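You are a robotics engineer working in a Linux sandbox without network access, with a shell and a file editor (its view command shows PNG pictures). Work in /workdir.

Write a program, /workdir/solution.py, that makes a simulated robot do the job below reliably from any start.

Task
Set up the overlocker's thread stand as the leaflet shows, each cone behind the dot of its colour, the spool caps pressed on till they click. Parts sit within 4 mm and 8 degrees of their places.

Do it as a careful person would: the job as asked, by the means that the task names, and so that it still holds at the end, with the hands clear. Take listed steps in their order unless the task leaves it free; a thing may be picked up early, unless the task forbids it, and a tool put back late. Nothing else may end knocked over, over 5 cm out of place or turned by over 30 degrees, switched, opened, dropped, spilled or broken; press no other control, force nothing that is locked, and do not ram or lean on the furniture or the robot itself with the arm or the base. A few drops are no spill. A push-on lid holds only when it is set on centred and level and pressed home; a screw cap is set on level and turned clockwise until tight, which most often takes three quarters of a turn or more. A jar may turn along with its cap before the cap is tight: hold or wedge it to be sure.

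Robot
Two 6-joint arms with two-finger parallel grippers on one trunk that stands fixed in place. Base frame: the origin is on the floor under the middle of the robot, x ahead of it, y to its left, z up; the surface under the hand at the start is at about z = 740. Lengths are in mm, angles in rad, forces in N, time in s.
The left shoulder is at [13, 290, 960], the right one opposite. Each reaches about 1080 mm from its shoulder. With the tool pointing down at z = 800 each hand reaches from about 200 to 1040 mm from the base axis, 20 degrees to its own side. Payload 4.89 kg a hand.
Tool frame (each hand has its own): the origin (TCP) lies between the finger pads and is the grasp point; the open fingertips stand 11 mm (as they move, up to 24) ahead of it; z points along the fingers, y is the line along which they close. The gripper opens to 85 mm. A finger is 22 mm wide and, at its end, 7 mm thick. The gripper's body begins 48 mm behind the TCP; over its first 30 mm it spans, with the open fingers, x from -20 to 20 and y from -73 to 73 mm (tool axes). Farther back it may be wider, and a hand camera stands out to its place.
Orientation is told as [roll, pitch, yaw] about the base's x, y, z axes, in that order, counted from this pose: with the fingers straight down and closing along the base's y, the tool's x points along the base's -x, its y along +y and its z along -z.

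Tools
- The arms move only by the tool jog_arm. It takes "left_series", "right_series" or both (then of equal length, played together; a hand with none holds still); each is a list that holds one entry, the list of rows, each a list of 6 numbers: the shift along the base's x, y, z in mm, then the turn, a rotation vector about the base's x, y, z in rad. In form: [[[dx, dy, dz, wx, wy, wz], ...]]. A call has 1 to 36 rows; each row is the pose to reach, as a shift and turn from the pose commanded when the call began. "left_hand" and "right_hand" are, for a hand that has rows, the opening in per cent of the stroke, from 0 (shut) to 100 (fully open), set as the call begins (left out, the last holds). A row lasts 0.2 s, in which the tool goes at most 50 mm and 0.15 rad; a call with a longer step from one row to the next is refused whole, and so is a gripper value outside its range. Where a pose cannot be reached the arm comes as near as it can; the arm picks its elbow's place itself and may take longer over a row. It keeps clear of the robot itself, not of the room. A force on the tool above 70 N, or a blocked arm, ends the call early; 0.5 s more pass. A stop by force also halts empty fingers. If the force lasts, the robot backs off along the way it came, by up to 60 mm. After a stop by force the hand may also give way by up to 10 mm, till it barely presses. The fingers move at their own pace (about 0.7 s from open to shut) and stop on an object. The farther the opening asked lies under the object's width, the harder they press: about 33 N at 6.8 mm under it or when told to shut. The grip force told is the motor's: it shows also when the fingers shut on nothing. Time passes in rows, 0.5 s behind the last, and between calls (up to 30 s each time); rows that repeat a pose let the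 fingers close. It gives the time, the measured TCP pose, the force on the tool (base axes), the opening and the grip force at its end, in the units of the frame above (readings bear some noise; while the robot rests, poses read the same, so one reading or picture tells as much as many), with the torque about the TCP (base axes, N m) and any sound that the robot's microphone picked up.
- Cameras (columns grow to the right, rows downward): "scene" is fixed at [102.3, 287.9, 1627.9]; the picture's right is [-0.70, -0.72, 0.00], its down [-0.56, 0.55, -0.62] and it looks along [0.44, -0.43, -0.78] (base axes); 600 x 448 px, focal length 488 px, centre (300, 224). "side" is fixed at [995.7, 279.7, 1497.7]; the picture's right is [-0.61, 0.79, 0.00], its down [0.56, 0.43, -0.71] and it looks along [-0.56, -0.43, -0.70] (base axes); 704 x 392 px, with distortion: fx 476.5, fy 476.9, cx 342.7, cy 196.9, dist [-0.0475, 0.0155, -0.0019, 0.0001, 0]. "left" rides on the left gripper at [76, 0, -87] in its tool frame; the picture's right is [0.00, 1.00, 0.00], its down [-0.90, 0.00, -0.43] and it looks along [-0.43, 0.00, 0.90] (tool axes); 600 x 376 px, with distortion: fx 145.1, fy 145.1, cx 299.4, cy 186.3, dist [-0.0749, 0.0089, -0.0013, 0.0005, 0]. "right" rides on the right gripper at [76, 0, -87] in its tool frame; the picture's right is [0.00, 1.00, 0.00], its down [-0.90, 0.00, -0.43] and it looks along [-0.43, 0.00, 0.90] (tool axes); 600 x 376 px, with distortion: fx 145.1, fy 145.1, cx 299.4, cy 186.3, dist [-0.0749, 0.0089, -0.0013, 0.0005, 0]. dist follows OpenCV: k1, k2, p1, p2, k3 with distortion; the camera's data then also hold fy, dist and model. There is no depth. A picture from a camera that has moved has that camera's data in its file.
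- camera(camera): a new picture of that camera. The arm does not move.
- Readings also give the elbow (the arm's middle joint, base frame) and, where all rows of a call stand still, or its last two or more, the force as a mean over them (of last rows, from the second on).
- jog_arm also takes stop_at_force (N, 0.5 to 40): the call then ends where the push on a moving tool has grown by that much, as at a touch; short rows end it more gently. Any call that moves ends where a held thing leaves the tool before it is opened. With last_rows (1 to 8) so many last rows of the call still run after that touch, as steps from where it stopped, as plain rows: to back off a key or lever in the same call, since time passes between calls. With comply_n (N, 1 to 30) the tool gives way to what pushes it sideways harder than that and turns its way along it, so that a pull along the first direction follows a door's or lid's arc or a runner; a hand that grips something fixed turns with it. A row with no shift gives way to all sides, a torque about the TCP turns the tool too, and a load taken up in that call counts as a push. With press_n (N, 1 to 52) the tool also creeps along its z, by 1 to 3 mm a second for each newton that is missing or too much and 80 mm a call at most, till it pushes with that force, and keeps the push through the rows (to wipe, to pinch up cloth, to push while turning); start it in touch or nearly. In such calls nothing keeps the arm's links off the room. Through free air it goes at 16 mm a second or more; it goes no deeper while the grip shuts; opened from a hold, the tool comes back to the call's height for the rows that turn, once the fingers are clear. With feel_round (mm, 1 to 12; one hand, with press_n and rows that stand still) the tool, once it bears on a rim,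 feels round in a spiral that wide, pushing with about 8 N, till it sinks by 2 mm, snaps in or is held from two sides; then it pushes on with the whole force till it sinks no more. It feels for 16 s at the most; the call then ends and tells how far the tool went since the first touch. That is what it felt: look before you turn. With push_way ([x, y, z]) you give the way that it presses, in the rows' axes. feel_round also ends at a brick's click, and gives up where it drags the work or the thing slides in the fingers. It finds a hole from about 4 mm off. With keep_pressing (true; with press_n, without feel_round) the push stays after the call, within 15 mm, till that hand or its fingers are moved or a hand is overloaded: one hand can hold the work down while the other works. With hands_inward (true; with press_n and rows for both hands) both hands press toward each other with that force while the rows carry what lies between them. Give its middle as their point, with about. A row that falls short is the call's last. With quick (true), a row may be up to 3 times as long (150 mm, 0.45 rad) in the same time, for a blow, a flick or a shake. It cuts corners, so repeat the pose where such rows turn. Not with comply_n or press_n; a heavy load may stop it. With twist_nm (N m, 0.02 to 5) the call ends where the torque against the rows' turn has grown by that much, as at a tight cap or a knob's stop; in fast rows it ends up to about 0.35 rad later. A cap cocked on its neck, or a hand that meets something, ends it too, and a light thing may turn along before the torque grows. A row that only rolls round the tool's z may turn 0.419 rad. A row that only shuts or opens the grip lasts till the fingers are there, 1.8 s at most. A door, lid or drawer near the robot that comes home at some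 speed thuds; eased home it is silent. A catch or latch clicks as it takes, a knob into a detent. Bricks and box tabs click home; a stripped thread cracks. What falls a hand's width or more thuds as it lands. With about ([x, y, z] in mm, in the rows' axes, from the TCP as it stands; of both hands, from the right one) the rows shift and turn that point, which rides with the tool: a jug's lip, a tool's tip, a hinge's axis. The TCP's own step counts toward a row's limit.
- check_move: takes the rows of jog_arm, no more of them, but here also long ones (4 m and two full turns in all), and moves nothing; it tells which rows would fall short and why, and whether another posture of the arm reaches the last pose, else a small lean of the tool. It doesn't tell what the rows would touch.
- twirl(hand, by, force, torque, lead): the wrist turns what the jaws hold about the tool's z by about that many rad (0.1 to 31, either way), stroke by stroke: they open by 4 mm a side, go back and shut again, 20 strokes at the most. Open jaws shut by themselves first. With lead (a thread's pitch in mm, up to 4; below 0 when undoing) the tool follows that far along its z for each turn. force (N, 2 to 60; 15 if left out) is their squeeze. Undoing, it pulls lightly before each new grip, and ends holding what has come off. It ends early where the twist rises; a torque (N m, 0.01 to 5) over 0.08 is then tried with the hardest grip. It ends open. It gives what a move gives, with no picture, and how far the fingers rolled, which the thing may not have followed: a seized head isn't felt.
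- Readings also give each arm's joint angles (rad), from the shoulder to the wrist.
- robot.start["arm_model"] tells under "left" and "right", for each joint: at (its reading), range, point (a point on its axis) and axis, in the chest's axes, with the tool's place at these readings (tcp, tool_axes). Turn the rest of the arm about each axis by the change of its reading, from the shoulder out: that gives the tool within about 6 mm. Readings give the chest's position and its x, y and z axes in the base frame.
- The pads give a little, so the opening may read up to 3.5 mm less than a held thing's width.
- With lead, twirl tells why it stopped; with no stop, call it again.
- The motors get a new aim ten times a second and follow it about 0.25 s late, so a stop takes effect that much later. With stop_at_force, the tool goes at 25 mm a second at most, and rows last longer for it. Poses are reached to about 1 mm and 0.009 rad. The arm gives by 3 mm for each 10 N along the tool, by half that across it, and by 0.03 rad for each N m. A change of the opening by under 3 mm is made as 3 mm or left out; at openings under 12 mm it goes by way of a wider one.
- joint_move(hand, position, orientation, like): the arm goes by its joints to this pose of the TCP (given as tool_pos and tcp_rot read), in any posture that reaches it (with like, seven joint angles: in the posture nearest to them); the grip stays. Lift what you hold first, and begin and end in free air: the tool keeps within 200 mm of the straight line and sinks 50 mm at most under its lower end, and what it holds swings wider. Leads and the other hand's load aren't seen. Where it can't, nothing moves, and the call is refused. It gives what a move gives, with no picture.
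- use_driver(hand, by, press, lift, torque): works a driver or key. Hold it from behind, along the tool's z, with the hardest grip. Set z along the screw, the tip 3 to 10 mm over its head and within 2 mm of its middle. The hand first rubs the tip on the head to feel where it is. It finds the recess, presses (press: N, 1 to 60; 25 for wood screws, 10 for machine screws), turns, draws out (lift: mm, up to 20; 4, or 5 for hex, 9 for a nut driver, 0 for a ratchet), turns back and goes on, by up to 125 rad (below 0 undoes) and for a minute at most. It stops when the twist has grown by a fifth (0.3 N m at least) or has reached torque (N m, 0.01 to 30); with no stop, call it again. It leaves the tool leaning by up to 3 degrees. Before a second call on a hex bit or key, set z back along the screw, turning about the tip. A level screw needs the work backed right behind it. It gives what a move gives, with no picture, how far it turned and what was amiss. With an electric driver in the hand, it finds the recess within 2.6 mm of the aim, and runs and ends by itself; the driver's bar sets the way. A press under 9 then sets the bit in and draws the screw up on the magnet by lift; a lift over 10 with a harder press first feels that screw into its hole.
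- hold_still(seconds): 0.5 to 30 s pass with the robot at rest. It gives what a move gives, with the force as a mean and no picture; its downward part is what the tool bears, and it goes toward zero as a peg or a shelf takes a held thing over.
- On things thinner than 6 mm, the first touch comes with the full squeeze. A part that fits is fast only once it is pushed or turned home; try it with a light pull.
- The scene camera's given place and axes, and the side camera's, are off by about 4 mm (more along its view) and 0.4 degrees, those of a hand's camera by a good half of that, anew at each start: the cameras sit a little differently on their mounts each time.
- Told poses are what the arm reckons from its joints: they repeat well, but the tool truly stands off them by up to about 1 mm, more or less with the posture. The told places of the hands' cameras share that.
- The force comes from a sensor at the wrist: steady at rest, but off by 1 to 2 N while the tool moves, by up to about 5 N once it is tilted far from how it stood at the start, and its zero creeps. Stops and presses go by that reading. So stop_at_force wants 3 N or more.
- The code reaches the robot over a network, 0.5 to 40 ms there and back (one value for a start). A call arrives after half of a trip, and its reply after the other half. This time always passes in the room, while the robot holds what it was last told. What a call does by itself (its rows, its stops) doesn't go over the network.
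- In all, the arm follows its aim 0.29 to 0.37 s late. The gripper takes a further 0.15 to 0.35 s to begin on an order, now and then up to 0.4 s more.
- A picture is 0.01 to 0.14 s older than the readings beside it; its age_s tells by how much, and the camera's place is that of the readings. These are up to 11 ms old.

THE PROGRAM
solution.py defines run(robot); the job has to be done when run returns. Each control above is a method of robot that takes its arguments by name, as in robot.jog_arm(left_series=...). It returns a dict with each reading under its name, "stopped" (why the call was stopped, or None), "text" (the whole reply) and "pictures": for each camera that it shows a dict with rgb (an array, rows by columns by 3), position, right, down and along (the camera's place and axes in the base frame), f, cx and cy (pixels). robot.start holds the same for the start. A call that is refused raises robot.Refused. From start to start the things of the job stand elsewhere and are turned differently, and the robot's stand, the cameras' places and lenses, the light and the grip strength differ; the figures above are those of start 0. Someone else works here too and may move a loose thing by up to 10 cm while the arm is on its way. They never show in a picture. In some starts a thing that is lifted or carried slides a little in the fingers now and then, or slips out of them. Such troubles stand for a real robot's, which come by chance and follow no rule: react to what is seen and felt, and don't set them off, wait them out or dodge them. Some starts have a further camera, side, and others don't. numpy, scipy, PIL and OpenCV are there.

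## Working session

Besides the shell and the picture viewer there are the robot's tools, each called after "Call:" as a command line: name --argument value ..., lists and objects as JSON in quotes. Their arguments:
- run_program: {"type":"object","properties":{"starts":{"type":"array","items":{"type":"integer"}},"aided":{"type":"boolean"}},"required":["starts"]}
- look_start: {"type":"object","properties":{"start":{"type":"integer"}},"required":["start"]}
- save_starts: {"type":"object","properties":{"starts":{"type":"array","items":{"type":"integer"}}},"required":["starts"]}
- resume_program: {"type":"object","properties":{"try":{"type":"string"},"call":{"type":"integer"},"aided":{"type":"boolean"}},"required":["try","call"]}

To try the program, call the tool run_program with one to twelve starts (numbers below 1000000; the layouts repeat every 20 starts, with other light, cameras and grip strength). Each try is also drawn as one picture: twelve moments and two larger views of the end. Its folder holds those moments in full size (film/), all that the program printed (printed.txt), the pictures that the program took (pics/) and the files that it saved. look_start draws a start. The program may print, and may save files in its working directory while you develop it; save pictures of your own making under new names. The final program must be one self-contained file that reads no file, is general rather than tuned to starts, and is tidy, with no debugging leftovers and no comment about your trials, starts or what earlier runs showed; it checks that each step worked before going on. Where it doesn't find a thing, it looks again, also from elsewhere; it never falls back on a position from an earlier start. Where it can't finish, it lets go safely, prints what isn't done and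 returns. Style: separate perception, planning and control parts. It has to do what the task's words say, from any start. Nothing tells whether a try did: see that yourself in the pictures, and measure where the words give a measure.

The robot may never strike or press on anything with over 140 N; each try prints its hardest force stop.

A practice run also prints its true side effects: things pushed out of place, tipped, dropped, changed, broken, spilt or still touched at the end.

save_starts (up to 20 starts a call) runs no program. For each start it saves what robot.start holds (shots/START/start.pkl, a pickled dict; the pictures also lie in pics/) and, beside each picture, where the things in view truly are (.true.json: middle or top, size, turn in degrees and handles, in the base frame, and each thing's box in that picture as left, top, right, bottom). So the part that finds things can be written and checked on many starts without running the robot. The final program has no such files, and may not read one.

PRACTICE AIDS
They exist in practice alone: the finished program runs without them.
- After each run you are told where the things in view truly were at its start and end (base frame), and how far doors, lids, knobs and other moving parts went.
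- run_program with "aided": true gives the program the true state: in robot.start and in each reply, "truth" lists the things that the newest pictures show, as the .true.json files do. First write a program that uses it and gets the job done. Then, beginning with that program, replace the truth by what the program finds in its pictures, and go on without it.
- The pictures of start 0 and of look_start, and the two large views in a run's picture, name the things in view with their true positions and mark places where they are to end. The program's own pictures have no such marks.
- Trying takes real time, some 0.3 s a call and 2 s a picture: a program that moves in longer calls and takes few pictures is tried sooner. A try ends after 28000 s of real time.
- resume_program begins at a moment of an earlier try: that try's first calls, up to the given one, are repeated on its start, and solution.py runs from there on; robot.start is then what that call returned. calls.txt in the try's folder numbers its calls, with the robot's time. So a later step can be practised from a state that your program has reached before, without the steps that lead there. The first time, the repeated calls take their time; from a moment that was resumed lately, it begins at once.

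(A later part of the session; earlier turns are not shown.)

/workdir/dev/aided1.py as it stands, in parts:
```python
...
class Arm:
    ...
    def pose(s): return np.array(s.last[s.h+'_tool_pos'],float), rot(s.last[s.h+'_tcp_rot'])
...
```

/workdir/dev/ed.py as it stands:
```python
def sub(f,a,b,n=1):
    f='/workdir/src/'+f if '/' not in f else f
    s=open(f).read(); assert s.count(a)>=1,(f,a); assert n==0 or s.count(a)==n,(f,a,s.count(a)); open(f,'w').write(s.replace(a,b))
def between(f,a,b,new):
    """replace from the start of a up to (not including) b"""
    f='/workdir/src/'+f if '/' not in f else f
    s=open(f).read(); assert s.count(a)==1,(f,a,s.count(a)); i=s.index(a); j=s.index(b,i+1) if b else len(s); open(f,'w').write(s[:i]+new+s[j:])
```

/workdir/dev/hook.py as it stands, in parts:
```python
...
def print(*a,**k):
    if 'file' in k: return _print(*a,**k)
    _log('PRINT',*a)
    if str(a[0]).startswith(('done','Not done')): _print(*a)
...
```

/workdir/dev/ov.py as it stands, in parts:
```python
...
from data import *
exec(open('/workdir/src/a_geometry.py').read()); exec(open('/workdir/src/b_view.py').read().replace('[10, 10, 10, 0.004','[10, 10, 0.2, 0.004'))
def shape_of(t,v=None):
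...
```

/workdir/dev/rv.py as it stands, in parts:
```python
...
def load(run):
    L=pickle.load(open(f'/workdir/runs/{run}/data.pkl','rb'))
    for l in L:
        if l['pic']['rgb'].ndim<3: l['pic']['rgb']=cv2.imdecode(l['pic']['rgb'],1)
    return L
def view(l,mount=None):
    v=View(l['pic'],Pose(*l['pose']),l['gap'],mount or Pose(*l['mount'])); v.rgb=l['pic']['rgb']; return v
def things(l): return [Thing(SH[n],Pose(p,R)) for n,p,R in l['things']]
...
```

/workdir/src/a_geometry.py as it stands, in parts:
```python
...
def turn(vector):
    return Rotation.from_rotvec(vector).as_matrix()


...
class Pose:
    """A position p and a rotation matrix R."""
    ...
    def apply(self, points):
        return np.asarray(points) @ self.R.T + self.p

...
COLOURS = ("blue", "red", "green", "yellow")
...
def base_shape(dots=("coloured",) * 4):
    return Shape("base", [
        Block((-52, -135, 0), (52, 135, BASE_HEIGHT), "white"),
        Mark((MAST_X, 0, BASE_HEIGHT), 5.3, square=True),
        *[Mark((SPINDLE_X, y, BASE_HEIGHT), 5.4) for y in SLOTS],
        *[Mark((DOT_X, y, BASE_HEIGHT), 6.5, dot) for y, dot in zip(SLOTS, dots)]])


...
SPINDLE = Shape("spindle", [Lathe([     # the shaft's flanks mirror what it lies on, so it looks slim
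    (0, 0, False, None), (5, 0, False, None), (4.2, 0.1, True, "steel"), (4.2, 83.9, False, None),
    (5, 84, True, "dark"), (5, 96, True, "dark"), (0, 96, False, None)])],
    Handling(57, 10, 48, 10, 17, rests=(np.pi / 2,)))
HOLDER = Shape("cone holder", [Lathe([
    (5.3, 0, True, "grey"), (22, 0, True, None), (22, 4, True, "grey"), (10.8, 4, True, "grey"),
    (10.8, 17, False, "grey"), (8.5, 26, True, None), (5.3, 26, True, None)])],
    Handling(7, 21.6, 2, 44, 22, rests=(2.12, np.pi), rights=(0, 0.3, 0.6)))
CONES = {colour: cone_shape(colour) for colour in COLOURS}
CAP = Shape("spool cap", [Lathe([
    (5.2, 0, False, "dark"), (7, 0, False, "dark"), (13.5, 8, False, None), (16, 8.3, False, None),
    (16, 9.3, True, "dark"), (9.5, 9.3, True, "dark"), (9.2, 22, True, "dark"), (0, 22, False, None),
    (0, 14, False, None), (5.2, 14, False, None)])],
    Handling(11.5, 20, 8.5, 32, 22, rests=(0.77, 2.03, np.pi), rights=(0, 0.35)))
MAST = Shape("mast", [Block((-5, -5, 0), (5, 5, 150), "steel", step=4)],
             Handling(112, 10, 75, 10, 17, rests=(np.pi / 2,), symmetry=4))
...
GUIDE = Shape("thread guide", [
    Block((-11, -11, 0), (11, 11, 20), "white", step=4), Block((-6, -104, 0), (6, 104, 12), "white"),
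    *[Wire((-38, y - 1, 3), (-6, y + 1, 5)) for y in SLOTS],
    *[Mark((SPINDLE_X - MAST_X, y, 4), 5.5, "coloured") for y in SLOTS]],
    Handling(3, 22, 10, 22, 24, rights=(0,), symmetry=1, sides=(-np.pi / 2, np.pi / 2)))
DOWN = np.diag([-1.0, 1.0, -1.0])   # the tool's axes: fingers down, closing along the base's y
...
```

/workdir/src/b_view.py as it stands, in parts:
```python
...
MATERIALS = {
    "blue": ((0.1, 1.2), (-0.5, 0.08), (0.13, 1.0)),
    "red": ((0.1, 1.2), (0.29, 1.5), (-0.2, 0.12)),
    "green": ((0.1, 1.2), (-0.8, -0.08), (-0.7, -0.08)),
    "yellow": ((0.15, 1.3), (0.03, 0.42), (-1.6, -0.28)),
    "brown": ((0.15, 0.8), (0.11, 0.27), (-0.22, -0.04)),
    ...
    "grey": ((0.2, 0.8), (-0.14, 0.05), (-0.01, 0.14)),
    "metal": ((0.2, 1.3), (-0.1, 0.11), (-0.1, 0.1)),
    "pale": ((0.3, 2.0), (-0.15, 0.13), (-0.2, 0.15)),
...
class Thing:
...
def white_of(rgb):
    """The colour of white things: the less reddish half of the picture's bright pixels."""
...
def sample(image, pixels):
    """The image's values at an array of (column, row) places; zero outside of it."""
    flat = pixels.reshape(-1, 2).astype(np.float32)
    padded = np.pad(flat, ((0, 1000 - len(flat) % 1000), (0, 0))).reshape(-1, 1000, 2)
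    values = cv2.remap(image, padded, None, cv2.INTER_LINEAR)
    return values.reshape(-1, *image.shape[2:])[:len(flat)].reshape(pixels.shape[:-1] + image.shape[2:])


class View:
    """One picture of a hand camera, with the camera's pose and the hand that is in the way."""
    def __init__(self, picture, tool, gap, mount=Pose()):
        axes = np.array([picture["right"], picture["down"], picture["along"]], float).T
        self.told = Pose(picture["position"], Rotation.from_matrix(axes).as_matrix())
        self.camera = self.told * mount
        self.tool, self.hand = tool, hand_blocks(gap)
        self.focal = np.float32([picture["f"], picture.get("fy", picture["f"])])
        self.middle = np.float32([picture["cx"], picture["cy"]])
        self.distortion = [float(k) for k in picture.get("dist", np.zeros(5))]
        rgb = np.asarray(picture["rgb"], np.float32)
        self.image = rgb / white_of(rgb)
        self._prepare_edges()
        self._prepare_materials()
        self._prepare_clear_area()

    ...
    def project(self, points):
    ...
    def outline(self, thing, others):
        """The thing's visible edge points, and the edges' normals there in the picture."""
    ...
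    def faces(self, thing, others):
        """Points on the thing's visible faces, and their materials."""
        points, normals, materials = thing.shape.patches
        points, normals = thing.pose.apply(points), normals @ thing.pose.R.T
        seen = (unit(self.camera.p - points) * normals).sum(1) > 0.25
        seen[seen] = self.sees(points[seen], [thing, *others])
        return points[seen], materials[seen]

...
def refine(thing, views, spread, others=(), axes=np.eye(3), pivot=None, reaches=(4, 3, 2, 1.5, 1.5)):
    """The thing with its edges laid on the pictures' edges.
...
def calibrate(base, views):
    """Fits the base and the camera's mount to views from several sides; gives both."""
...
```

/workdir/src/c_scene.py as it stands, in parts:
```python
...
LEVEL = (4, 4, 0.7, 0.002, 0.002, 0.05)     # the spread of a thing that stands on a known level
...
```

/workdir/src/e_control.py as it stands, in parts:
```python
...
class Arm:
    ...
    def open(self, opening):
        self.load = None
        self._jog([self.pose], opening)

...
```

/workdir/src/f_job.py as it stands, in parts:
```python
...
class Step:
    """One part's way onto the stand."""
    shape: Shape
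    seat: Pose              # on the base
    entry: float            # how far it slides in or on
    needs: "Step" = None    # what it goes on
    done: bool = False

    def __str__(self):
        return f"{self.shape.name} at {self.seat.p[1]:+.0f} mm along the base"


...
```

View /workdir/pics/a.png

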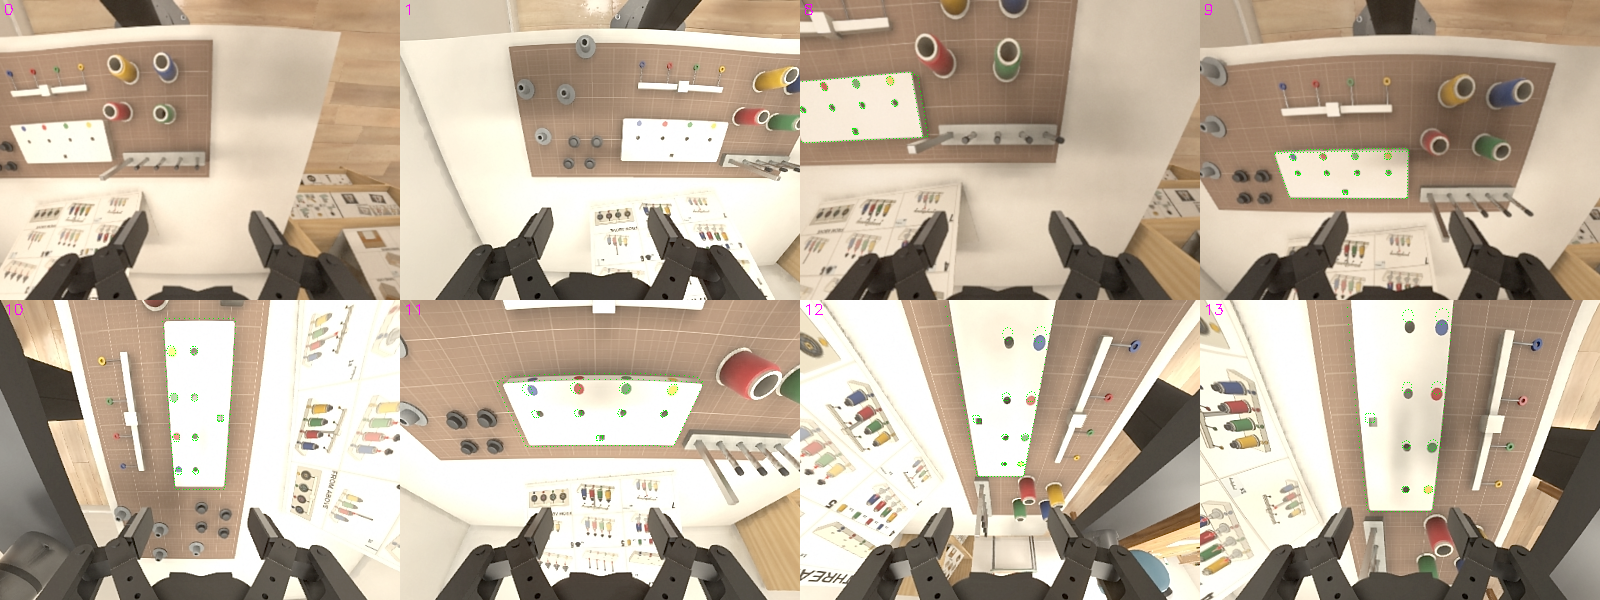

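```bash
cd /workdir && grep -h "^[0-9.]* calibrate" runs/01[2-6]_*/log.txt | sed 's/.*-> //' | sed 's/  */ /g; s/ax\[[^]]*\]//; s/base@\[[^]]*\]//; s/ z\[.*//' | awk '{printf "%s | ", $0; if (NR%3==0) print ""}' | cut -c1-220
```

```text
[  s0.86 (err [-0.3 -0. -0.2] tilt 0), P[-0.1 1.8 -0.4] | [  s0.88 (err [0.3 0.5 0.3] tilt 0), P[ 1.2 0.9 -2. ] | [  s0.91 (err [-0.3 -0.2 0.1] tilt 0), P[0.3 1. 2.9] | 
[  s0.91 (err [ 0.3 -0.7 0.6] tilt 0), P[-0.7 -0.2 -3. ] | [  s0.90 (err [ 0.3 -0. 0.7] tilt 0), P[-0.2 -0.6 -0.2] | [  s0.91 (err [-0.6 0.4 -0.1] tilt 0), P[-0.7 2.7 -2.3] | 
[  s0.90 (err [ 0. -0.1 0.4] tilt 0), P[ 1.7 -0.4 3.3] | [  s0.90 (err [ 0.8 -0.4 0.2] tilt 0), P[ 0. -0.4 -0.1] | [  s0.90 (err [-0.2 0.2 -0. ] tilt 0), P[-1.5 3. -1.2] | 
[  s0.86 (err [ 0.4 -0.7 0.2] tilt 0), P[ 1. -0.2 4.5] | [  s0.87 (err [-0.4 0.2 -0.1] tilt 0), P[ 0.8 1.9 -1.6] | [  s0.90 (err [ 1.2 -0.1 0.9] tilt 0), P[1.5 3.4 1.4] | 
[  s0.90 (err [-0.7 0.6 0.3] tilt 0), P[ 1.2 -0.2 -1.5] | [  s0.89 (err [-0.4 -0.7 -0.3] tilt 0), P[ 0.6 -1.6 -2.1] | [  s0.68 (err [ 0.1 -0.1 -0.2] tilt 0), P[-0.7 -0.9 -2.3] | 
[  s0.91 (err [ 0.7 -0.5 -0. ] tilt 0), P[0.4 0.6 1.9] | [  s0.88 (err [ 0.2 0. -0.5] tilt 0), P[-0.3 -0.3 -4.9] | [  s0.90 (err [-0.4 0.5 0.1] tilt 0), P[-0.9 2.2 1.1] | 
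[  s0.83, P[1.8 1.3 1.1] | [  s0.87, P[-1.2 1.2 -2.7] | [  s0.89, P[ 0.6 1. -2.1] | 
[  s0.92, P[-0.7 0.6 3.2] | [  s0.90, P[ 0.2 1.4 -1.3] | [  s0.90, P[-0.8 -1.6 -0.4] | 
[  s0.89, P[-0.9 1. 1. ] | [  s0.90, P[ 0.5 0.4 -0.3] | [  s0.89 (err [-0.5 -0.1 -0.2] tilt 0), P[ 0.8 -0.8 -3.9] | 
[  s0.86 (err [-1. -0.7 0.6] tilt 0), P[-0. -1.1 1. ] | [  s0.89 (err [0.2 0.1 0.9] tilt 0), P[ 1. 2.6 -0.3] | [  s0.90 (err [ 0. 0.7 -0.1] tilt 0), P[ 1.3 1.3 -6.6] | 
[  s0.88 (err [-0.8 0.4 -0. ] tilt 0), P[ 0.4 -0.7 -1.1] | [  s0.88 (err [-0.5 0.2 0.7] tilt 0), P[ 0.6 -0.5 -1.7] | [  s0.87 (err [ 0.2 -0.1 0.4] tilt 0), P[ 1.2 -0.6 -1.9] | 
[  s0.89 (err [-0.6 -0.2 0.1] tilt 0), P[ 0. -0. 1.] | [  s0.39 (err [0.4 0.1 0.1] tilt 0), P[-0.3 1. -6.2] | [  s0.50 (err [0.4 0.2 0.4] tilt 0), P[-0.5 0.6 -6.8] | 
[  s0.42 (err [0.5 0. 0. ] tilt 0), P[-0.5 0.8 -6.2] | [  s0.90 (err [-0.6 0.2 -0.1] tilt 0), P[ 0.3 0.5 -2.1] | [  s0.90 (err [-0.5 -0.3 0.1] tilt 0), P[ 0.2 0.5 -3.1] | 
```

```bash
cd /workdir && python - <<'E'
exec(open('dev/rv.py').read())
L=load('016_start213')
V=[view(L[i]) for i in (10,11,12,13)]
b,m=calibrate(things(L[10])[0],V)
for v in V:
    rgb=v.rgb.astype(np.float32); P,N=v.outline(b,[]); dbl=np.c_[N[:,0]**2-N[:,1]**2,2*N.prod(1)]
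    e=(sample(v.direction,v.project(P))*dbl).sum(1); Q,M=v.faces(b,[])
    print('white',white_of(rgb),'clipped %.2f'%(rgb.min(2)>=254).mean(),'edges %.2f'%e.mean(),{str(m):round(float(sample(v.maps[m],v.project(Q[M==m])).mean()),2) for m in set(M)},'base',np.median(sample(rgb,v.project(Q[M=='white'])),0),'mat',np.median(sample(rgb,v.project(b.pose.apply([[-70,y,0] for y in range(-100,100,7)]))),0))
E
ls shots | tr '\n' ' '
```

```text
white [223. 207. 179.] clipped 0.16 edges 0.94 {'white': 0.04, 'coloured': 0.69} base [254.7 254.8 254.7] mat [155.4 122.4  95.3]
white [236. 221. 193.] clipped 0.09 edges 0.93 {'white': 0.24, 'coloured': 0.75} base [254.7 254.5 254.3] mat [151.2 120.4  94.6]
white [220.  203.  175.5] clipped 0.09 edges 0.93 {'white': 0.28, 'coloured': 0.74} base [255.  254.9 250.2] mat [143.4 114.8  91.7]
white [218. 205. 179.] clipped 0.03 edges 0.96 {'white': 0.75, 'coloured': 1.0} base [251.9 238.2 210.1] mat [108.   85.5  66.8]
0 1 10 11 12 13 14 15 16 17 18 19 2 3 4 5 6 7 8 9 
```

Call:
save_starts --starts '[1000,1001,1002,1003,1004,1005,1006,1007,1008,1009,1010,1011,1012,1013,1014,1015,1016,1017,1018,1019]'

```text
shots/1000: start.pkl, pics/000_scene.true.json, pics/000_right.true.json, pics/000_left.true.json, pics/000_side.true.json
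shots/1001: start.pkl, pics/000_scene.true.json, pics/000_right.true.json, pics/000_left.true.json, pics/000_side.true.json
shots/1002: start.pkl, pics/000_scene.true.json, pics/000_right.true.json, pics/000_left.true.json, pics/000_side.true.json
shots/1003: start.pkl, pics/000_scene.true.json, pics/000_right.true.json, pics/000_left.true.json, pics/000_side.true.json
shots/1004: start.pkl, pics/000_scene.true.json, pics/000_right.true.json, pics/000_left.true.json, pics/000_side.true.json
shots/1005: start.pkl, pics/000_scene.true.json, pics/000_right.true.json, pics/000_left.true.json, pics/000_side.true.json
shots/1006: start.pkl, pics/000_scene.true.json, pics/000_right.true.json, pics/000_left.true.json, pics/000_side.true.json
shots/1007: start.pkl, pics/000_scene.true.json, pics/000_right.true.json, pics/000_left.true.json, pics/000_side.true.json
shots/1008: start.pkl, pics/000_scene.true.json, pics/000_right.true.json, pics/000_left.true.json, pics/000_side.true.json
shots/1009: start.pkl, pics/000_scene.true.json, pics/000_right.true.json, pics/000_left.true.json, pics/000_side.true.json
shots/1010: start.pkl, pics/000_scene.true.json, pics/000_right.true.json, pics/000_left.true.json, pics/000_side.true.json
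shots/1011: start.pkl, pics/000_scene.true.json, pics/000_right.true.json, pics/000_left.true.json, pics/000_side.true.json
shots/1012: start.pkl, pics/000_scene.true.json, pics/000_right.true.json, pics/000_left.true.json, pics/000_side.true.json
shots/1013: start.pkl, pics/000_scene.true.json, pics/000_right.true.json, pics/000_left.true.json, pics/000_side.true.json
shots/1014: start.pkl, pics/000_scene.true.json, pics/000_right.true.json, pics/000_left.true.json, pics/000_side.true.json
shots/1015: start.pkl, pics/000_scene.true.json, pics/000_right.true.json, pics/000_left.true.json, pics/000_side.true.json
shots/1016: start.pkl, pics/000_scene.true.json, pics/000_right.true.json, pics/000_left.true.json, pics/000_side.true.json
shots/1017: start.pkl, pics/000_scene.true.json, pics/000_right.true.json, pics/000_left.true.json, pics/000_side.true.json
shots/1018: start.pkl, pics/000_scene.true.json, pics/000_right.true.json, pics/000_left.true.json, pics/000_side.true.json
shots/1019: start.pkl, pics/000_scene.true.json, pics/000_right.true.json, pics/000_left.true.json, pics/000_side.true.json
```

```bash
cd /workdir && python - <<'E'
exec(open('dev/ed.py').read())
sub('b_view.py','''        self.image = rgb / white_of(rgb)
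''','''        balanced = rgb / white_of(rgb)
        self.image = np.where(rgb > 249, balanced.max(2, keepdims=True), balanced)  # burnt out is not tinted
''')
sub('b_view.py','''"yellow": ((0.15, 1.3), (0.03, 0.42), (-1.6, -0.28)),''','''"yellow": ((0.15, 1.5), (-0.03, 0.42), (-1.6, -0.28)),''')
sub('b_view.py','''"metal": ((0.2, 1.3),''','''"metal": ((0.2, 2.0),''')
E
head -c 900 shots/1000/pics/000_left.true.json
```

```text
{"time_s": 0.0, "things": [{"name": "thread stand base", "centre": [545.0, -140.0, 761.0], "size": [270.0, 104.0, 24.0], "yaw": -90.0, "tilt": 0, "foot_top_z": [749.0, 773.0], "box": [145, 126, 267, 174]}, {"name": "spindle", "centre": [595.0, 225.0, 797.0], "size": [10.0, 10.0, 96.0], "yaw": -90.0, "tilt": 0, "foot_top_z": [749.0, 845.0], "box": [357, 169, 377, 187]}, {"name": "cone holder", "centre": [338.0, -417.0, 762.0], "size": [44.0, 44.0, 26.0], "yaw": -74.0, "tilt": 0, "foot_top_z": [749.0, 775.0], "box": [20, 30, 76, 67]}, {"name": "overlocker cone", "centre": [395.0, 70.0, 782.0], "size": [45.0, 45.0, 66.0], "yaw": -90.0, "tilt": 0, "foot_top_z": [749.0, 815.0], "box": [283, 52, 307, 87]}, {"name": "spindle", "centre": [595.0, 180.0, 797.0], "size": [10.0, 10.0, 96.0], "yaw": -90.0, "tilt": 0, "foot_top_z": [749.0, 845.0], "box": [339, 169, 354, 187]}, {"name": "cone holder", 
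```

Call:
save_starts --starts '[2020,2021,2022,2023,2024,2025,2026,2027,2028,2029,2030,2031,2032,2033,2034,2035,2036,2037,2038,2039]'

```text
shots/2020: start.pkl, pics/000_scene.true.json, pics/000_right.true.json, pics/000_left.true.json, pics/000_side.true.json
shots/2021: start.pkl, pics/000_scene.true.json, pics/000_right.true.json, pics/000_left.true.json, pics/000_side.true.json
shots/2022: start.pkl, pics/000_scene.true.json, pics/000_right.true.json, pics/000_left.true.json, pics/000_side.true.json
shots/2023: start.pkl, pics/000_scene.true.json, pics/000_right.true.json, pics/000_left.true.json, pics/000_side.true.json
shots/2024: start.pkl, pics/000_scene.true.json, pics/000_right.true.json, pics/000_left.true.json, pics/000_side.true.json
shots/2025: start.pkl, pics/000_scene.true.json, pics/000_right.true.json, pics/000_left.true.json, pics/000_side.true.json
shots/2026: start.pkl, pics/000_scene.true.json, pics/000_right.true.json, pics/000_left.true.json, pics/000_side.true.json
shots/2027: start.pkl, pics/000_scene.true.json, pics/000_right.true.json, pics/000_left.true.json, pics/000_side.true.json
shots/2028: start.pkl, pics/000_scene.true.json, pics/000_right.true.json, pics/000_left.true.json, pics/000_side.true.json
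shots/2029: start.pkl, pics/000_scene.true.json, pics/000_right.true.json, pics/000_left.true.json, pics/000_side.true.json
shots/2030: start.pkl, pics/000_scene.true.json, pics/000_right.true.json, pics/000_left.true.json, pics/000_side.true.json
shots/2031: start.pkl, pics/000_scene.true.json, pics/000_right.true.json, pics/000_left.true.json, pics/000_side.true.json
shots/2032: start.pkl, pics/000_scene.true.json, pics/000_right.true.json, pics/000_left.true.json, pics/000_side.true.json
shots/2033: start.pkl, pics/000_scene.true.json, pics/000_right.true.json, pics/000_left.true.json, pics/000_side.true.json
shots/2034: start.pkl, pics/000_scene.true.json, pics/000_right.true.json, pics/000_left.true.json, pics/000_side.true.json
shots/2035: start.pkl, pics/000_scene.true.json, pics/000_right.true.json, pics/000_left.true.json, pics/000_side.true.json
shots/2036: start.pkl, pics/000_scene.true.json, pics/000_right.true.json, pics/000_left.true.json, pics/000_side.true.json
shots/2037: start.pkl, pics/000_scene.true.json, pics/000_right.true.json, pics/000_left.true.json, pics/000_side.true.json
shots/2038: start.pkl, pics/000_scene.true.json, pics/000_right.true.json, pics/000_left.true.json, pics/000_side.true.json
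shots/2039: start.pkl, pics/000_scene.true.json, pics/000_right.true.json, pics/000_left.true.json, pics/000_side.true.json
```

Call:
save_starts --starts '[3040,3041,3042,3043,3044,3045,3046,3047,3048,3049,3050,3051,3052,3053,3054,3055,3056,3057,3058,3059]'

```text
shots/3040: start.pkl, pics/000_scene.true.json, pics/000_right.true.json, pics/000_left.true.json, pics/000_side.true.json
shots/3041: start.pkl, pics/000_scene.true.json, pics/000_right.true.json, pics/000_left.true.json, pics/000_side.true.json
shots/3042: start.pkl, pics/000_scene.true.json, pics/000_right.true.json, pics/000_left.true.json, pics/000_side.true.json
shots/3043: start.pkl, pics/000_scene.true.json, pics/000_right.true.json, pics/000_left.true.json, pics/000_side.true.json
shots/3044: start.pkl, pics/000_scene.true.json, pics/000_right.true.json, pics/000_left.true.json, pics/000_side.true.json
shots/3045: start.pkl, pics/000_scene.true.json, pics/000_right.true.json, pics/000_left.true.json, pics/000_side.true.json
shots/3046: start.pkl, pics/000_scene.true.json, pics/000_right.true.json, pics/000_left.true.json, pics/000_side.true.json
shots/3047: start.pkl, pics/000_scene.true.json, pics/000_right.true.json, pics/000_left.true.json, pics/000_side.true.json
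shots/3048: start.pkl, pics/000_scene.true.json, pics/000_right.true.json, pics/000_left.true.json, pics/000_side.true.json
shots/3049: start.pkl, pics/000_scene.true.json, pics/000_right.true.json, pics/000_left.true.json, pics/000_side.true.json
shots/3050: start.pkl, pics/000_scene.true.json, pics/000_right.true.json, pics/000_left.true.json, pics/000_side.true.json
shots/3051: start.pkl, pics/000_scene.true.json, pics/000_right.true.json, pics/000_left.true.json, pics/000_side.true.json
shots/3052: start.pkl, pics/000_scene.true.json, pics/000_right.true.json, pics/000_left.true.json, pics/000_side.true.json
shots/3053: start.pkl, pics/000_scene.true.json, pics/000_right.true.json, pics/000_left.true.json, pics/000_side.true.json
shots/3054: start.pkl, pics/000_scene.true.json, pics/000_right.true.json, pics/000_left.true.json, pics/000_side.true.json
shots/3055: start.pkl, pics/000_scene.true.json, pics/000_right.true.json, pics/000_left.true.json, pics/000_side.true.json
shots/3056: start.pkl, pics/000_scene.true.json, pics/000_right.true.json, pics/000_left.true.json, pics/000_side.true.json
shots/3057: start.pkl, pics/000_scene.true.json, pics/000_right.true.json, pics/000_left.true.json, pics/000_side.true.json
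shots/3058: start.pkl, pics/000_scene.true.json, pics/000_right.true.json, pics/000_left.true.json, pics/000_side.true.json
shots/3059: start.pkl, pics/000_scene.true.json, pics/000_right.true.json, pics/000_left.true.json, pics/000_side.true.json
```

```bash
cd /workdir && cat > dev/light.py <<'E'
"""colour shares of the true things in the start pictures of all saved starts"""
exec(open('/workdir/dev/rv.py').read())
import json,collections
def items():
    for s in sorted(os.listdir('/workdir/shots'),key=int):
        st=pickle.load(open(f'/workdir/shots/{s}/start.pkl','rb'))
        for h in ('left','right'):
            R=Rotation.from_euler('xyz',st[h+'_tcp_rot']).as_matrix()@DOWN
            v=View(st['pictures'][h],Pose(st[h+'_tool_pos'],R),85); v.rgb=np.asarray(st['pictures'][h]['rgb'])
            T=[]; k=0
            for t in json.load(open(f'/workdir/shots/{s}/pics/000_{h}.true.json'))['things']:
                n=t['name']; c=np.array(t['centre']); yaw=np.radians(t['yaw']+90)
                if t['tilt']>3: continue
                sh={'thread stand base':base_shape(COLOURS),'cone holder':HOLDER,'spool cap':CAP,'spindle':SPINDLE,'square mast':MAST,'thread guide':GUIDE}.get(n)
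                if n=='overlocker cone':
                    P=[Thing(x,Pose(c-x.middle)) for x in CONES.values()]; P=[refine(p,[v],LEVEL) for p in P]; T.append(max(P,key=lambda p:p.score)); continue
                if sh is None: continue
                Rz=turn(yaw*Z); T.append(Thing(sh,Pose(c-Rz@(sh.middle if sh is not GUIDE else [-19,0,10]),Rz)))
            yield s,h,v,T
if __name__=='__main__':
    R=collections.defaultdict(list); W=[]
    for s,h,v,T in items():
        rgb=v.rgb.astype(np.float32); w=white_of(rgb); W.append((s+h[0],w.mean(),np.log(w[0]/w[1]),np.log(w[2]/w[1]),(rgb.max(2)>249).mean(),v.noise))
        for t in T:
            if np.linalg.norm((t.centre-v.camera.p)[:2])>260: continue
            oth=[o for o in T if o is not t]; f=refine(t,[v],(4,4,4,.002,.002,.02),oth); Q,M=v.faces(f,oth)
            if len(v.outline(f,oth)[0])<60: continue
            R[t.shape.name,'score'].append((f.score,s+h[0]))
            for m in set(M):
                if (M==m).sum()>=5: R[t.shape.name,str(m)].append((float(sample(v.maps[m],v.project(Q[M==m])).mean()),s+h[0]))
    for k in range(1,6):
        W.sort(key=lambda w:w[k]); print(['','bright','r/g','b/g','clip','noise'][k],[(w[0],round(float(w[k]),2)) for w in W[:2]+W[len(W)//2:len(W)//2+1]+W[-3:]])
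    for k,r in sorted(R.items()):
        r.sort(); print(k,len(r),'median %.2f'%r[len(r)//2][0],' '.join('%s:%.2f'%(b,a) for a,b in r[:5]))
E
python dev/light.py
```

```text
bright [('3041l', 139.0), ('3046r', 139.67), ('1007l', 186.33), ('2038r', 220.67), ('9l', 223.33), ('2023r', 224.0)]
r/g [('10r', -0.12), ('2023r', -0.06), ('1014r', 0.03), ('2032r', 0.1), ('19l', 0.1), ('11r', 0.13)]
b/g [('1004l', -0.17), ('1018l', -0.15), ('1011r', -0.07), ('1014l', 0.01), ('1l', 0.02), ('10r', 0.02)]
clip [('8r', 0.0), ('3052l', 0.0), ('2029l', 0.0), ('2038r', 0.14), ('2023r', 0.15), ('2038l', 0.17)]
noise [('2023r', 0.04), ('1010r', 0.04), ('2031r', 0.05), ('13l', 0.06), ('3059l', 0.06), ('17l', 0.06)]
('base', 'blue') 68 median 0.96 1002l:0.00 2022l:0.22 3040r:0.41 2027r:0.52 3054r:0.55
('base', 'green') 68 median 0.95 1002l:0.03 3042l:0.20 2022l:0.20 3053l:0.32 2027r:0.40
('base', 'red') 68 median 0.75 1002l:0.00 2027r:0.00 2022l:0.05 3040r:0.14 3054r:0.16
('base', 'score') 68 median 0.78 1002l:0.08 2022l:0.41 2027r:0.43 3042l:0.48 3053l:0.52
('base', 'white') 68 median 0.93 2032r:0.84 1005r:0.85 1009l:0.85 1l:0.86 11l:0.86
('base', 'yellow') 67 median 0.62 3042l:0.00 3053l:0.00 2025l:0.00 2022l:0.00 12l:0.03
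('blue cone', 'blue') 73 median 0.66 1005l:0.00 2024l:0.00 3052l:0.00 7l:0.00 1006l:0.11
('blue cone', 'pale') 71 median 1.00 1005l:0.41 3052l:0.42 3059l:0.62 3052l:0.67 3048l:0.69
('blue cone', 'score') 73 median 0.63 3052l:0.24 1005l:0.24 7l:0.26 3059l:0.37 16l:0.39
('cone holder', 'grey') 244 median 1.00 3041r:0.72 3041r:0.73 2024r:0.73 2024r:0.75 2024r:0.76
('cone holder', 'score') 244 median 0.67 2024r:0.08 2024r:0.09 3041r:0.15 2024r:0.15 3041r:0.18
('green cone', 'green') 74 median 0.53 3053l:0.06 1012l:0.10 2032l:0.11 1007l:0.12 1015l:0.13
('green cone', 'pale') 72 median 1.00 2032l:0.73 18l:0.73 3l:0.75 2020l:0.78 13l:0.78
('green cone', 'score') 74 median 0.59 3053l:0.32 1007l:0.35 2032l:0.36 2020l:0.38 1l:0.39
('mast', 'score') 72 median 0.39 2027l:0.05 3l:0.05 1015l:0.08 3053l:0.11 1002l:0.12
('mast', 'steel') 46 median 0.92 1012l:0.81 2028l:0.82 14l:0.83 3057l:0.84 2037l:0.84
('red cone', 'pale') 71 median 0.64 18l:0.16 13l:0.23 1011l:0.23 2031l:0.29 2027l:0.35
('red cone', 'red') 74 median 0.54 2022l:0.00 2038l:0.00 3042l:0.06 1009l:0.13 13l:0.13
('red cone', 'score') 74 median 0.54 18l:0.22 2022l:0.26 2038l:0.29 13l:0.30 3042l:0.30
('spindle', 'dark') 287 median 0.68 12l:0.00 2038l:0.00 7l:0.00 7l:0.00 7l:0.00
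('spindle', 'score') 287 median 0.38 7l:0.07 1002l:0.07 7l:0.08 7l:0.09 7l:0.10
('spindle', 'steel') 201 median 1.00 1015l:0.95 12l:0.95 1006l:0.95 2033l:0.96 16l:0.97
('spool cap', 'dark') 77 median 0.80 2023r:0.10 10r:0.20 3049r:0.20 1002r:0.34 3050r:0.35
('spool cap', 'score') 77 median 0.56 1002r:0.21 17r:0.23 2023r:0.24 3049r:0.28 10r:0.29
('thread guide', 'coloured') 61 median 0.94 18r:0.31 1017l:0.45 2024r:0.47 2039r:0.58 3040r:0.66
('thread guide', 'score') 61 median 0.65 2024r:0.04 18r:0.47 1017l:0.49 2039r:0.51 2026l:0.54
('thread guide', 'white') 61 median 1.00 2024r:0.49 3041l:0.68 9r:0.69 3054l:0.71 1013l:0.80
('yellow cone', 'pale') 69 median 0.95 15l:0.37 2028l:0.50 2037l:0.53 2027l:0.55 3052l:0.55
('yellow cone', 'score') 71 median 0.68 15l:0.41 3052l:0.43 2027l:0.47 2028l:0.48 3053l:0.48
('yellow cone', 'yellow') 70 median 0.68 15l:0.27 2038l:0.35 7l:0.40 2031l:0.43 2034l:0.44
```

```bash
cd /workdir && cat > /tmp/t5.py <<'E'
__name__='x'
exec(open('/workdir/dev/light.py').read())
R=collections.defaultdict(list); K=[]
def edge(v,f,oth):
    P,N=v.outline(f,oth); dbl=np.c_[N[:,0]**2-N[:,1]**2,2*N.prod(1)]
    return (sample(v.direction,v.project(P))*dbl).sum(1).mean() if len(P)>50 else 0
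for s,h,v,T in items():
    sm=cv2.GaussianBlur(v.image,(0,0),0.8); lg=np.log(sm+0.03); F=np.dstack([sm.mean(2),lg[...,0]-lg[...,1],lg[...,2]-lg[...,1]])
    for t in T:
        if np.linalg.norm((t.centre-v.camera.p)[:2])>300: continue
        oth=[o for o in T if o is not t]; f=refine(t,[v],(4,4,4,.002,.002,.02),oth,reaches=(6,4,3,2,1.5))
        if edge(v,f,oth)<(0.8 if t.shape.name=='base' else 0.55): continue
        Q,M=v.faces(f,oth)
        for m in set(M):
            if (M==m).sum()>=5:
                R[t.shape.name,str(m)].append((s+h[0],np.median(sample(F,v.project(Q[M==m])),0),float(sample(v.maps[m],v.project(Q[M==m])).mean())))
        if t.shape.name=='base':
            Q=f.pose.apply([[-70,y,0] for y in range(-100,100,7)]); R['mat','brown'].append((s+h[0],np.median(sample(F,v.project(Q)),0),float(sample(v.maps['brown'],v.project(Q)).mean())))
np.set_printoptions(precision=2)
for k,r in sorted(R.items()):
    A=np.array([x[1] for x in r]); r.sort(key=lambda x:x[2])
    print(k,len(r),MATERIALS.get(k[1],''),'\n    ',*[np.percentile(A[:,i],[0,5,50,95,100]) for i in range(3)],' '.join('%s:%.2f'%(x[0],x[2]) for x in r[:4]))
E
python /tmp/t5.py
```

```text
Traceback (most recent call last):
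  File "/tmp/t5.py", line 2, in <module>
    exec(open('/workdir/dev/light.py').read())
    ~~~~^^^^^^^^^^^^^^^^^^^^^^^^^^^^^^^^^^^^^^
  File "<string>", line 2, in <module>
  File "<string>", line 3, in <module>
  File "/workdir/src/f_job.py", line 17, in <module>
    @dataclass(eq=False)
     ~~~~~~~~~^^^^^^^^^^
AttributeError: 'NoneType' object has no attribute '__dict__'. Did you mean: '__dir__'?
```

```bash
cd /workdir && python - <<'E'
exec(open('dev/ed.py').read())
sub('f_job.py','''    needs: "Step" = None    # what it goes on''','''    needs: object = None    # the step whose part it goes on''')
E
python /tmp/t5.py
```

```text
('base', 'blue') 101 ((0.1, 1.2), (-0.5, 0.08), (0.13, 1.0)) 
     [0.5  0.6  0.73 0.85 0.96] [-0.12 -0.1  -0.07 -0.03 -0.02] [0.11 0.16 0.22 0.32 0.35] 2022l:0.22 3040r:0.40 2027r:0.52 3054r:0.55
('base', 'green') 101 ((0.1, 1.2), (-0.8, -0.08), (-0.7, -0.08)) 
     [0.56 0.61 0.75 0.92 0.96] [-0.32 -0.27 -0.18 -0.13 -0.1 ] [-0.27 -0.23 -0.15 -0.08 -0.06] 3042l:0.20 2022l:0.20 3053l:0.32 2027r:0.40
('base', 'red') 101 ((0.1, 1.2), (0.29, 1.5), (-0.2, 0.12)) 
     [0.56 0.62 0.74 0.88 0.95] [0.19 0.22 0.38 0.56 0.63] [-0.02 -0.01  0.01  0.03  0.04] 2027r:0.00 2022l:0.05 3040r:0.14 3054r:0.16
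('base', 'white') 102 ((0.5, 2.0), (-0.08, 0.1), (-0.1, 0.08)) 
     [0.98 1.11 1.21 1.32 1.37] [-0.03 -0.02  0.    0.01  0.04] [-0.01 -0.    0.    0.02  0.04] 2029r:0.64 3056r:0.83 3052r:0.84 2032r:0.84
('base', 'yellow') 101 ((0.15, 1.5), (-0.03, 0.42), (-1.6, -0.28)) 
     [0.74 0.82 0.96 1.05 1.13] [-0.01  0.04  0.12  0.16  0.19] [-0.64 -0.54 -0.32 -0.19 -0.14] 3042l:0.00 3053l:0.00 2025l:0.00 2022l:0.00
('blue cone', 'blue') 72 ((0.1, 1.2), (-0.5, 0.08), (0.13, 1.0)) 
     [0.27 0.29 0.38 0.59 0.73] [-0.11 -0.08 -0.03  0.03  0.21] [-0.09  0.02  0.22  0.32  0.35] 7l:0.00 1005l:0.00 2024l:0.00 3052l:0.00
('blue cone', 'pale') 70 ((0.3, 2.0), (-0.15, 0.13), (-0.2, 0.15)) 
     [0.4  0.48 0.74 0.94 1.08] [-0.04 -0.01  0.01  0.06  0.14] [-0.06 -0.04  0.01  0.06  0.08] 3052l:0.40 1005l:0.42 3052l:0.68 3048l:0.68
('cone holder', 'grey') 234 ((0.2, 0.8), (-0.14, 0.05), (-0.01, 0.14)) 
     [0.32 0.38 0.51 0.66 0.7 ] [-0.05 -0.04 -0.03 -0.02 -0.01] [0.02 0.03 0.05 0.06 0.07] 2029r:0.93 1016r:0.94 3054r:0.95 2039r:0.97
('green cone', 'green') 77 ((0.1, 1.2), (-0.8, -0.08), (-0.7, -0.08)) 
     [0.3  0.33 0.47 0.6  0.77] [-0.3  -0.25 -0.1  -0.01  0.  ] [-0.33 -0.26 -0.16 -0.1  -0.08] 3053l:0.06 1012l:0.10 2032l:0.12 1007l:0.12
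('green cone', 'pale') 75 ((0.3, 2.0), (-0.15, 0.13), (-0.2, 0.15)) 
     [0.35 0.42 0.68 0.93 0.96] [-0.08 -0.06 -0.02  0.04  0.06] [-0.11 -0.1  -0.06 -0.03 -0.01] 2032l:0.74 18l:0.74 2020l:0.78 13l:0.79
('mast', 'steel') 11  
     [0.37 0.38 0.45 0.53 0.55] [-0.02 -0.02  0.08  0.12  0.13] [-0.07 -0.07 -0.04 -0.01  0.  ] 3046l:0.83 3057l:0.84 2037l:0.84 1000l:0.87
('mat', 'brown') 102 ((0.15, 0.8), (0.11, 0.27), (-0.22, -0.04)) 
     [0.   0.41 0.49 0.55 0.64] [0.   0.15 0.16 0.18 0.19] [-0.13 -0.12 -0.1  -0.09  0.  ] 2029r:0.00 2037l:0.71 18r:0.78 3058l:0.79
('red cone', 'pale') 70 ((0.3, 2.0), (-0.15, 0.13), (-0.2, 0.15)) 
     [0.45 0.48 0.78 0.98 1.01] [0.03 0.06 0.11 0.15 0.18] [-0.08 -0.05 -0.01  0.01  0.02] 13l:0.24 1011l:0.24 2031l:0.28 5l:0.31
('red cone', 'red') 73 ((0.1, 1.2), (0.29, 1.5), (-0.2, 0.12)) 
     [0.25 0.33 0.52 0.63 0.68] [0.16 0.19 0.31 0.63 0.76] [-0.07 -0.05 -0.03 -0.01 -0.  ] 2022l:0.00 2038l:0.00 3042l:0.08 3040l:0.12
('spindle', 'dark') 57 ((0.0, 0.42), (-0.1, 0.1), (-0.1, 0.1)) 
     [0.24 0.25 0.35 0.49 0.51] [-0.06 -0.03 -0.01  0.09  0.12] [-0.08 -0.06 -0.    0.03  0.03] 2023l:0.08 3044l:0.09 1002l:0.19 3044l:0.22
('spindle', 'steel') 19  
     [0.33 0.39 0.46 0.59 0.6 ] [-0.02 -0.02 -0.01  0.02  0.03] [-0.05 -0.04 -0.01 -0.    0.01] 0l:1.00 4l:1.00 13l:1.00 13l:1.00
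('spool cap', 'dark') 68 ((0.0, 0.42), (-0.1, 0.1), (-0.1, 0.1)) 
     [0.28 0.31 0.37 0.45 0.52] [-0.02 -0.02  0.01  0.04  0.07] [-0.02 -0.    0.02  0.04  0.06] 2023r:0.10 10r:0.20 3049r:0.28 3054r:0.36
('thread guide', 'coloured') 92  
     [0.34 0.38 0.44 0.56 0.66] [-0.    0.08  0.12  0.14  0.2 ] [-0.31 -0.19 -0.15 -0.1  -0.03] 18r:0.31 1017l:0.45 2039r:0.58 2038l:0.61
('thread guide', 'white') 94 ((0.5, 2.0), (-0.08, 0.1), (-0.1, 0.08)) 
     [0.5  0.62 1.18 1.29 1.35] [-0.03 -0.02  0.    0.04  0.07] [-0.07 -0.03  0.    0.02  0.04] 2029l:0.54 3041l:0.68 9r:0.70 3054l:0.71
('yellow cone', 'pale') 69 ((0.3, 2.0), (-0.15, 0.13), (-0.2, 0.15)) 
     [0.52 0.64 0.83 1.   1.06] [0.01 0.03 0.06 0.09 0.1 ] [-0.21 -0.18 -0.11 -0.05 -0.02] 15l:0.37 2037l:0.53 2027l:0.55 3052l:0.56
('yellow cone', 'yellow') 70 ((0.15, 1.5), (-0.03, 0.42), (-1.6, -0.28)) 
     [0.41 0.45 0.56 0.73 0.86] [0.11 0.13 0.19 0.24 0.27] [-0.76 -0.68 -0.44 -0.25 -0.22] 15l:0.26 2038l:0.35 7l:0.40 2031l:0.43
```

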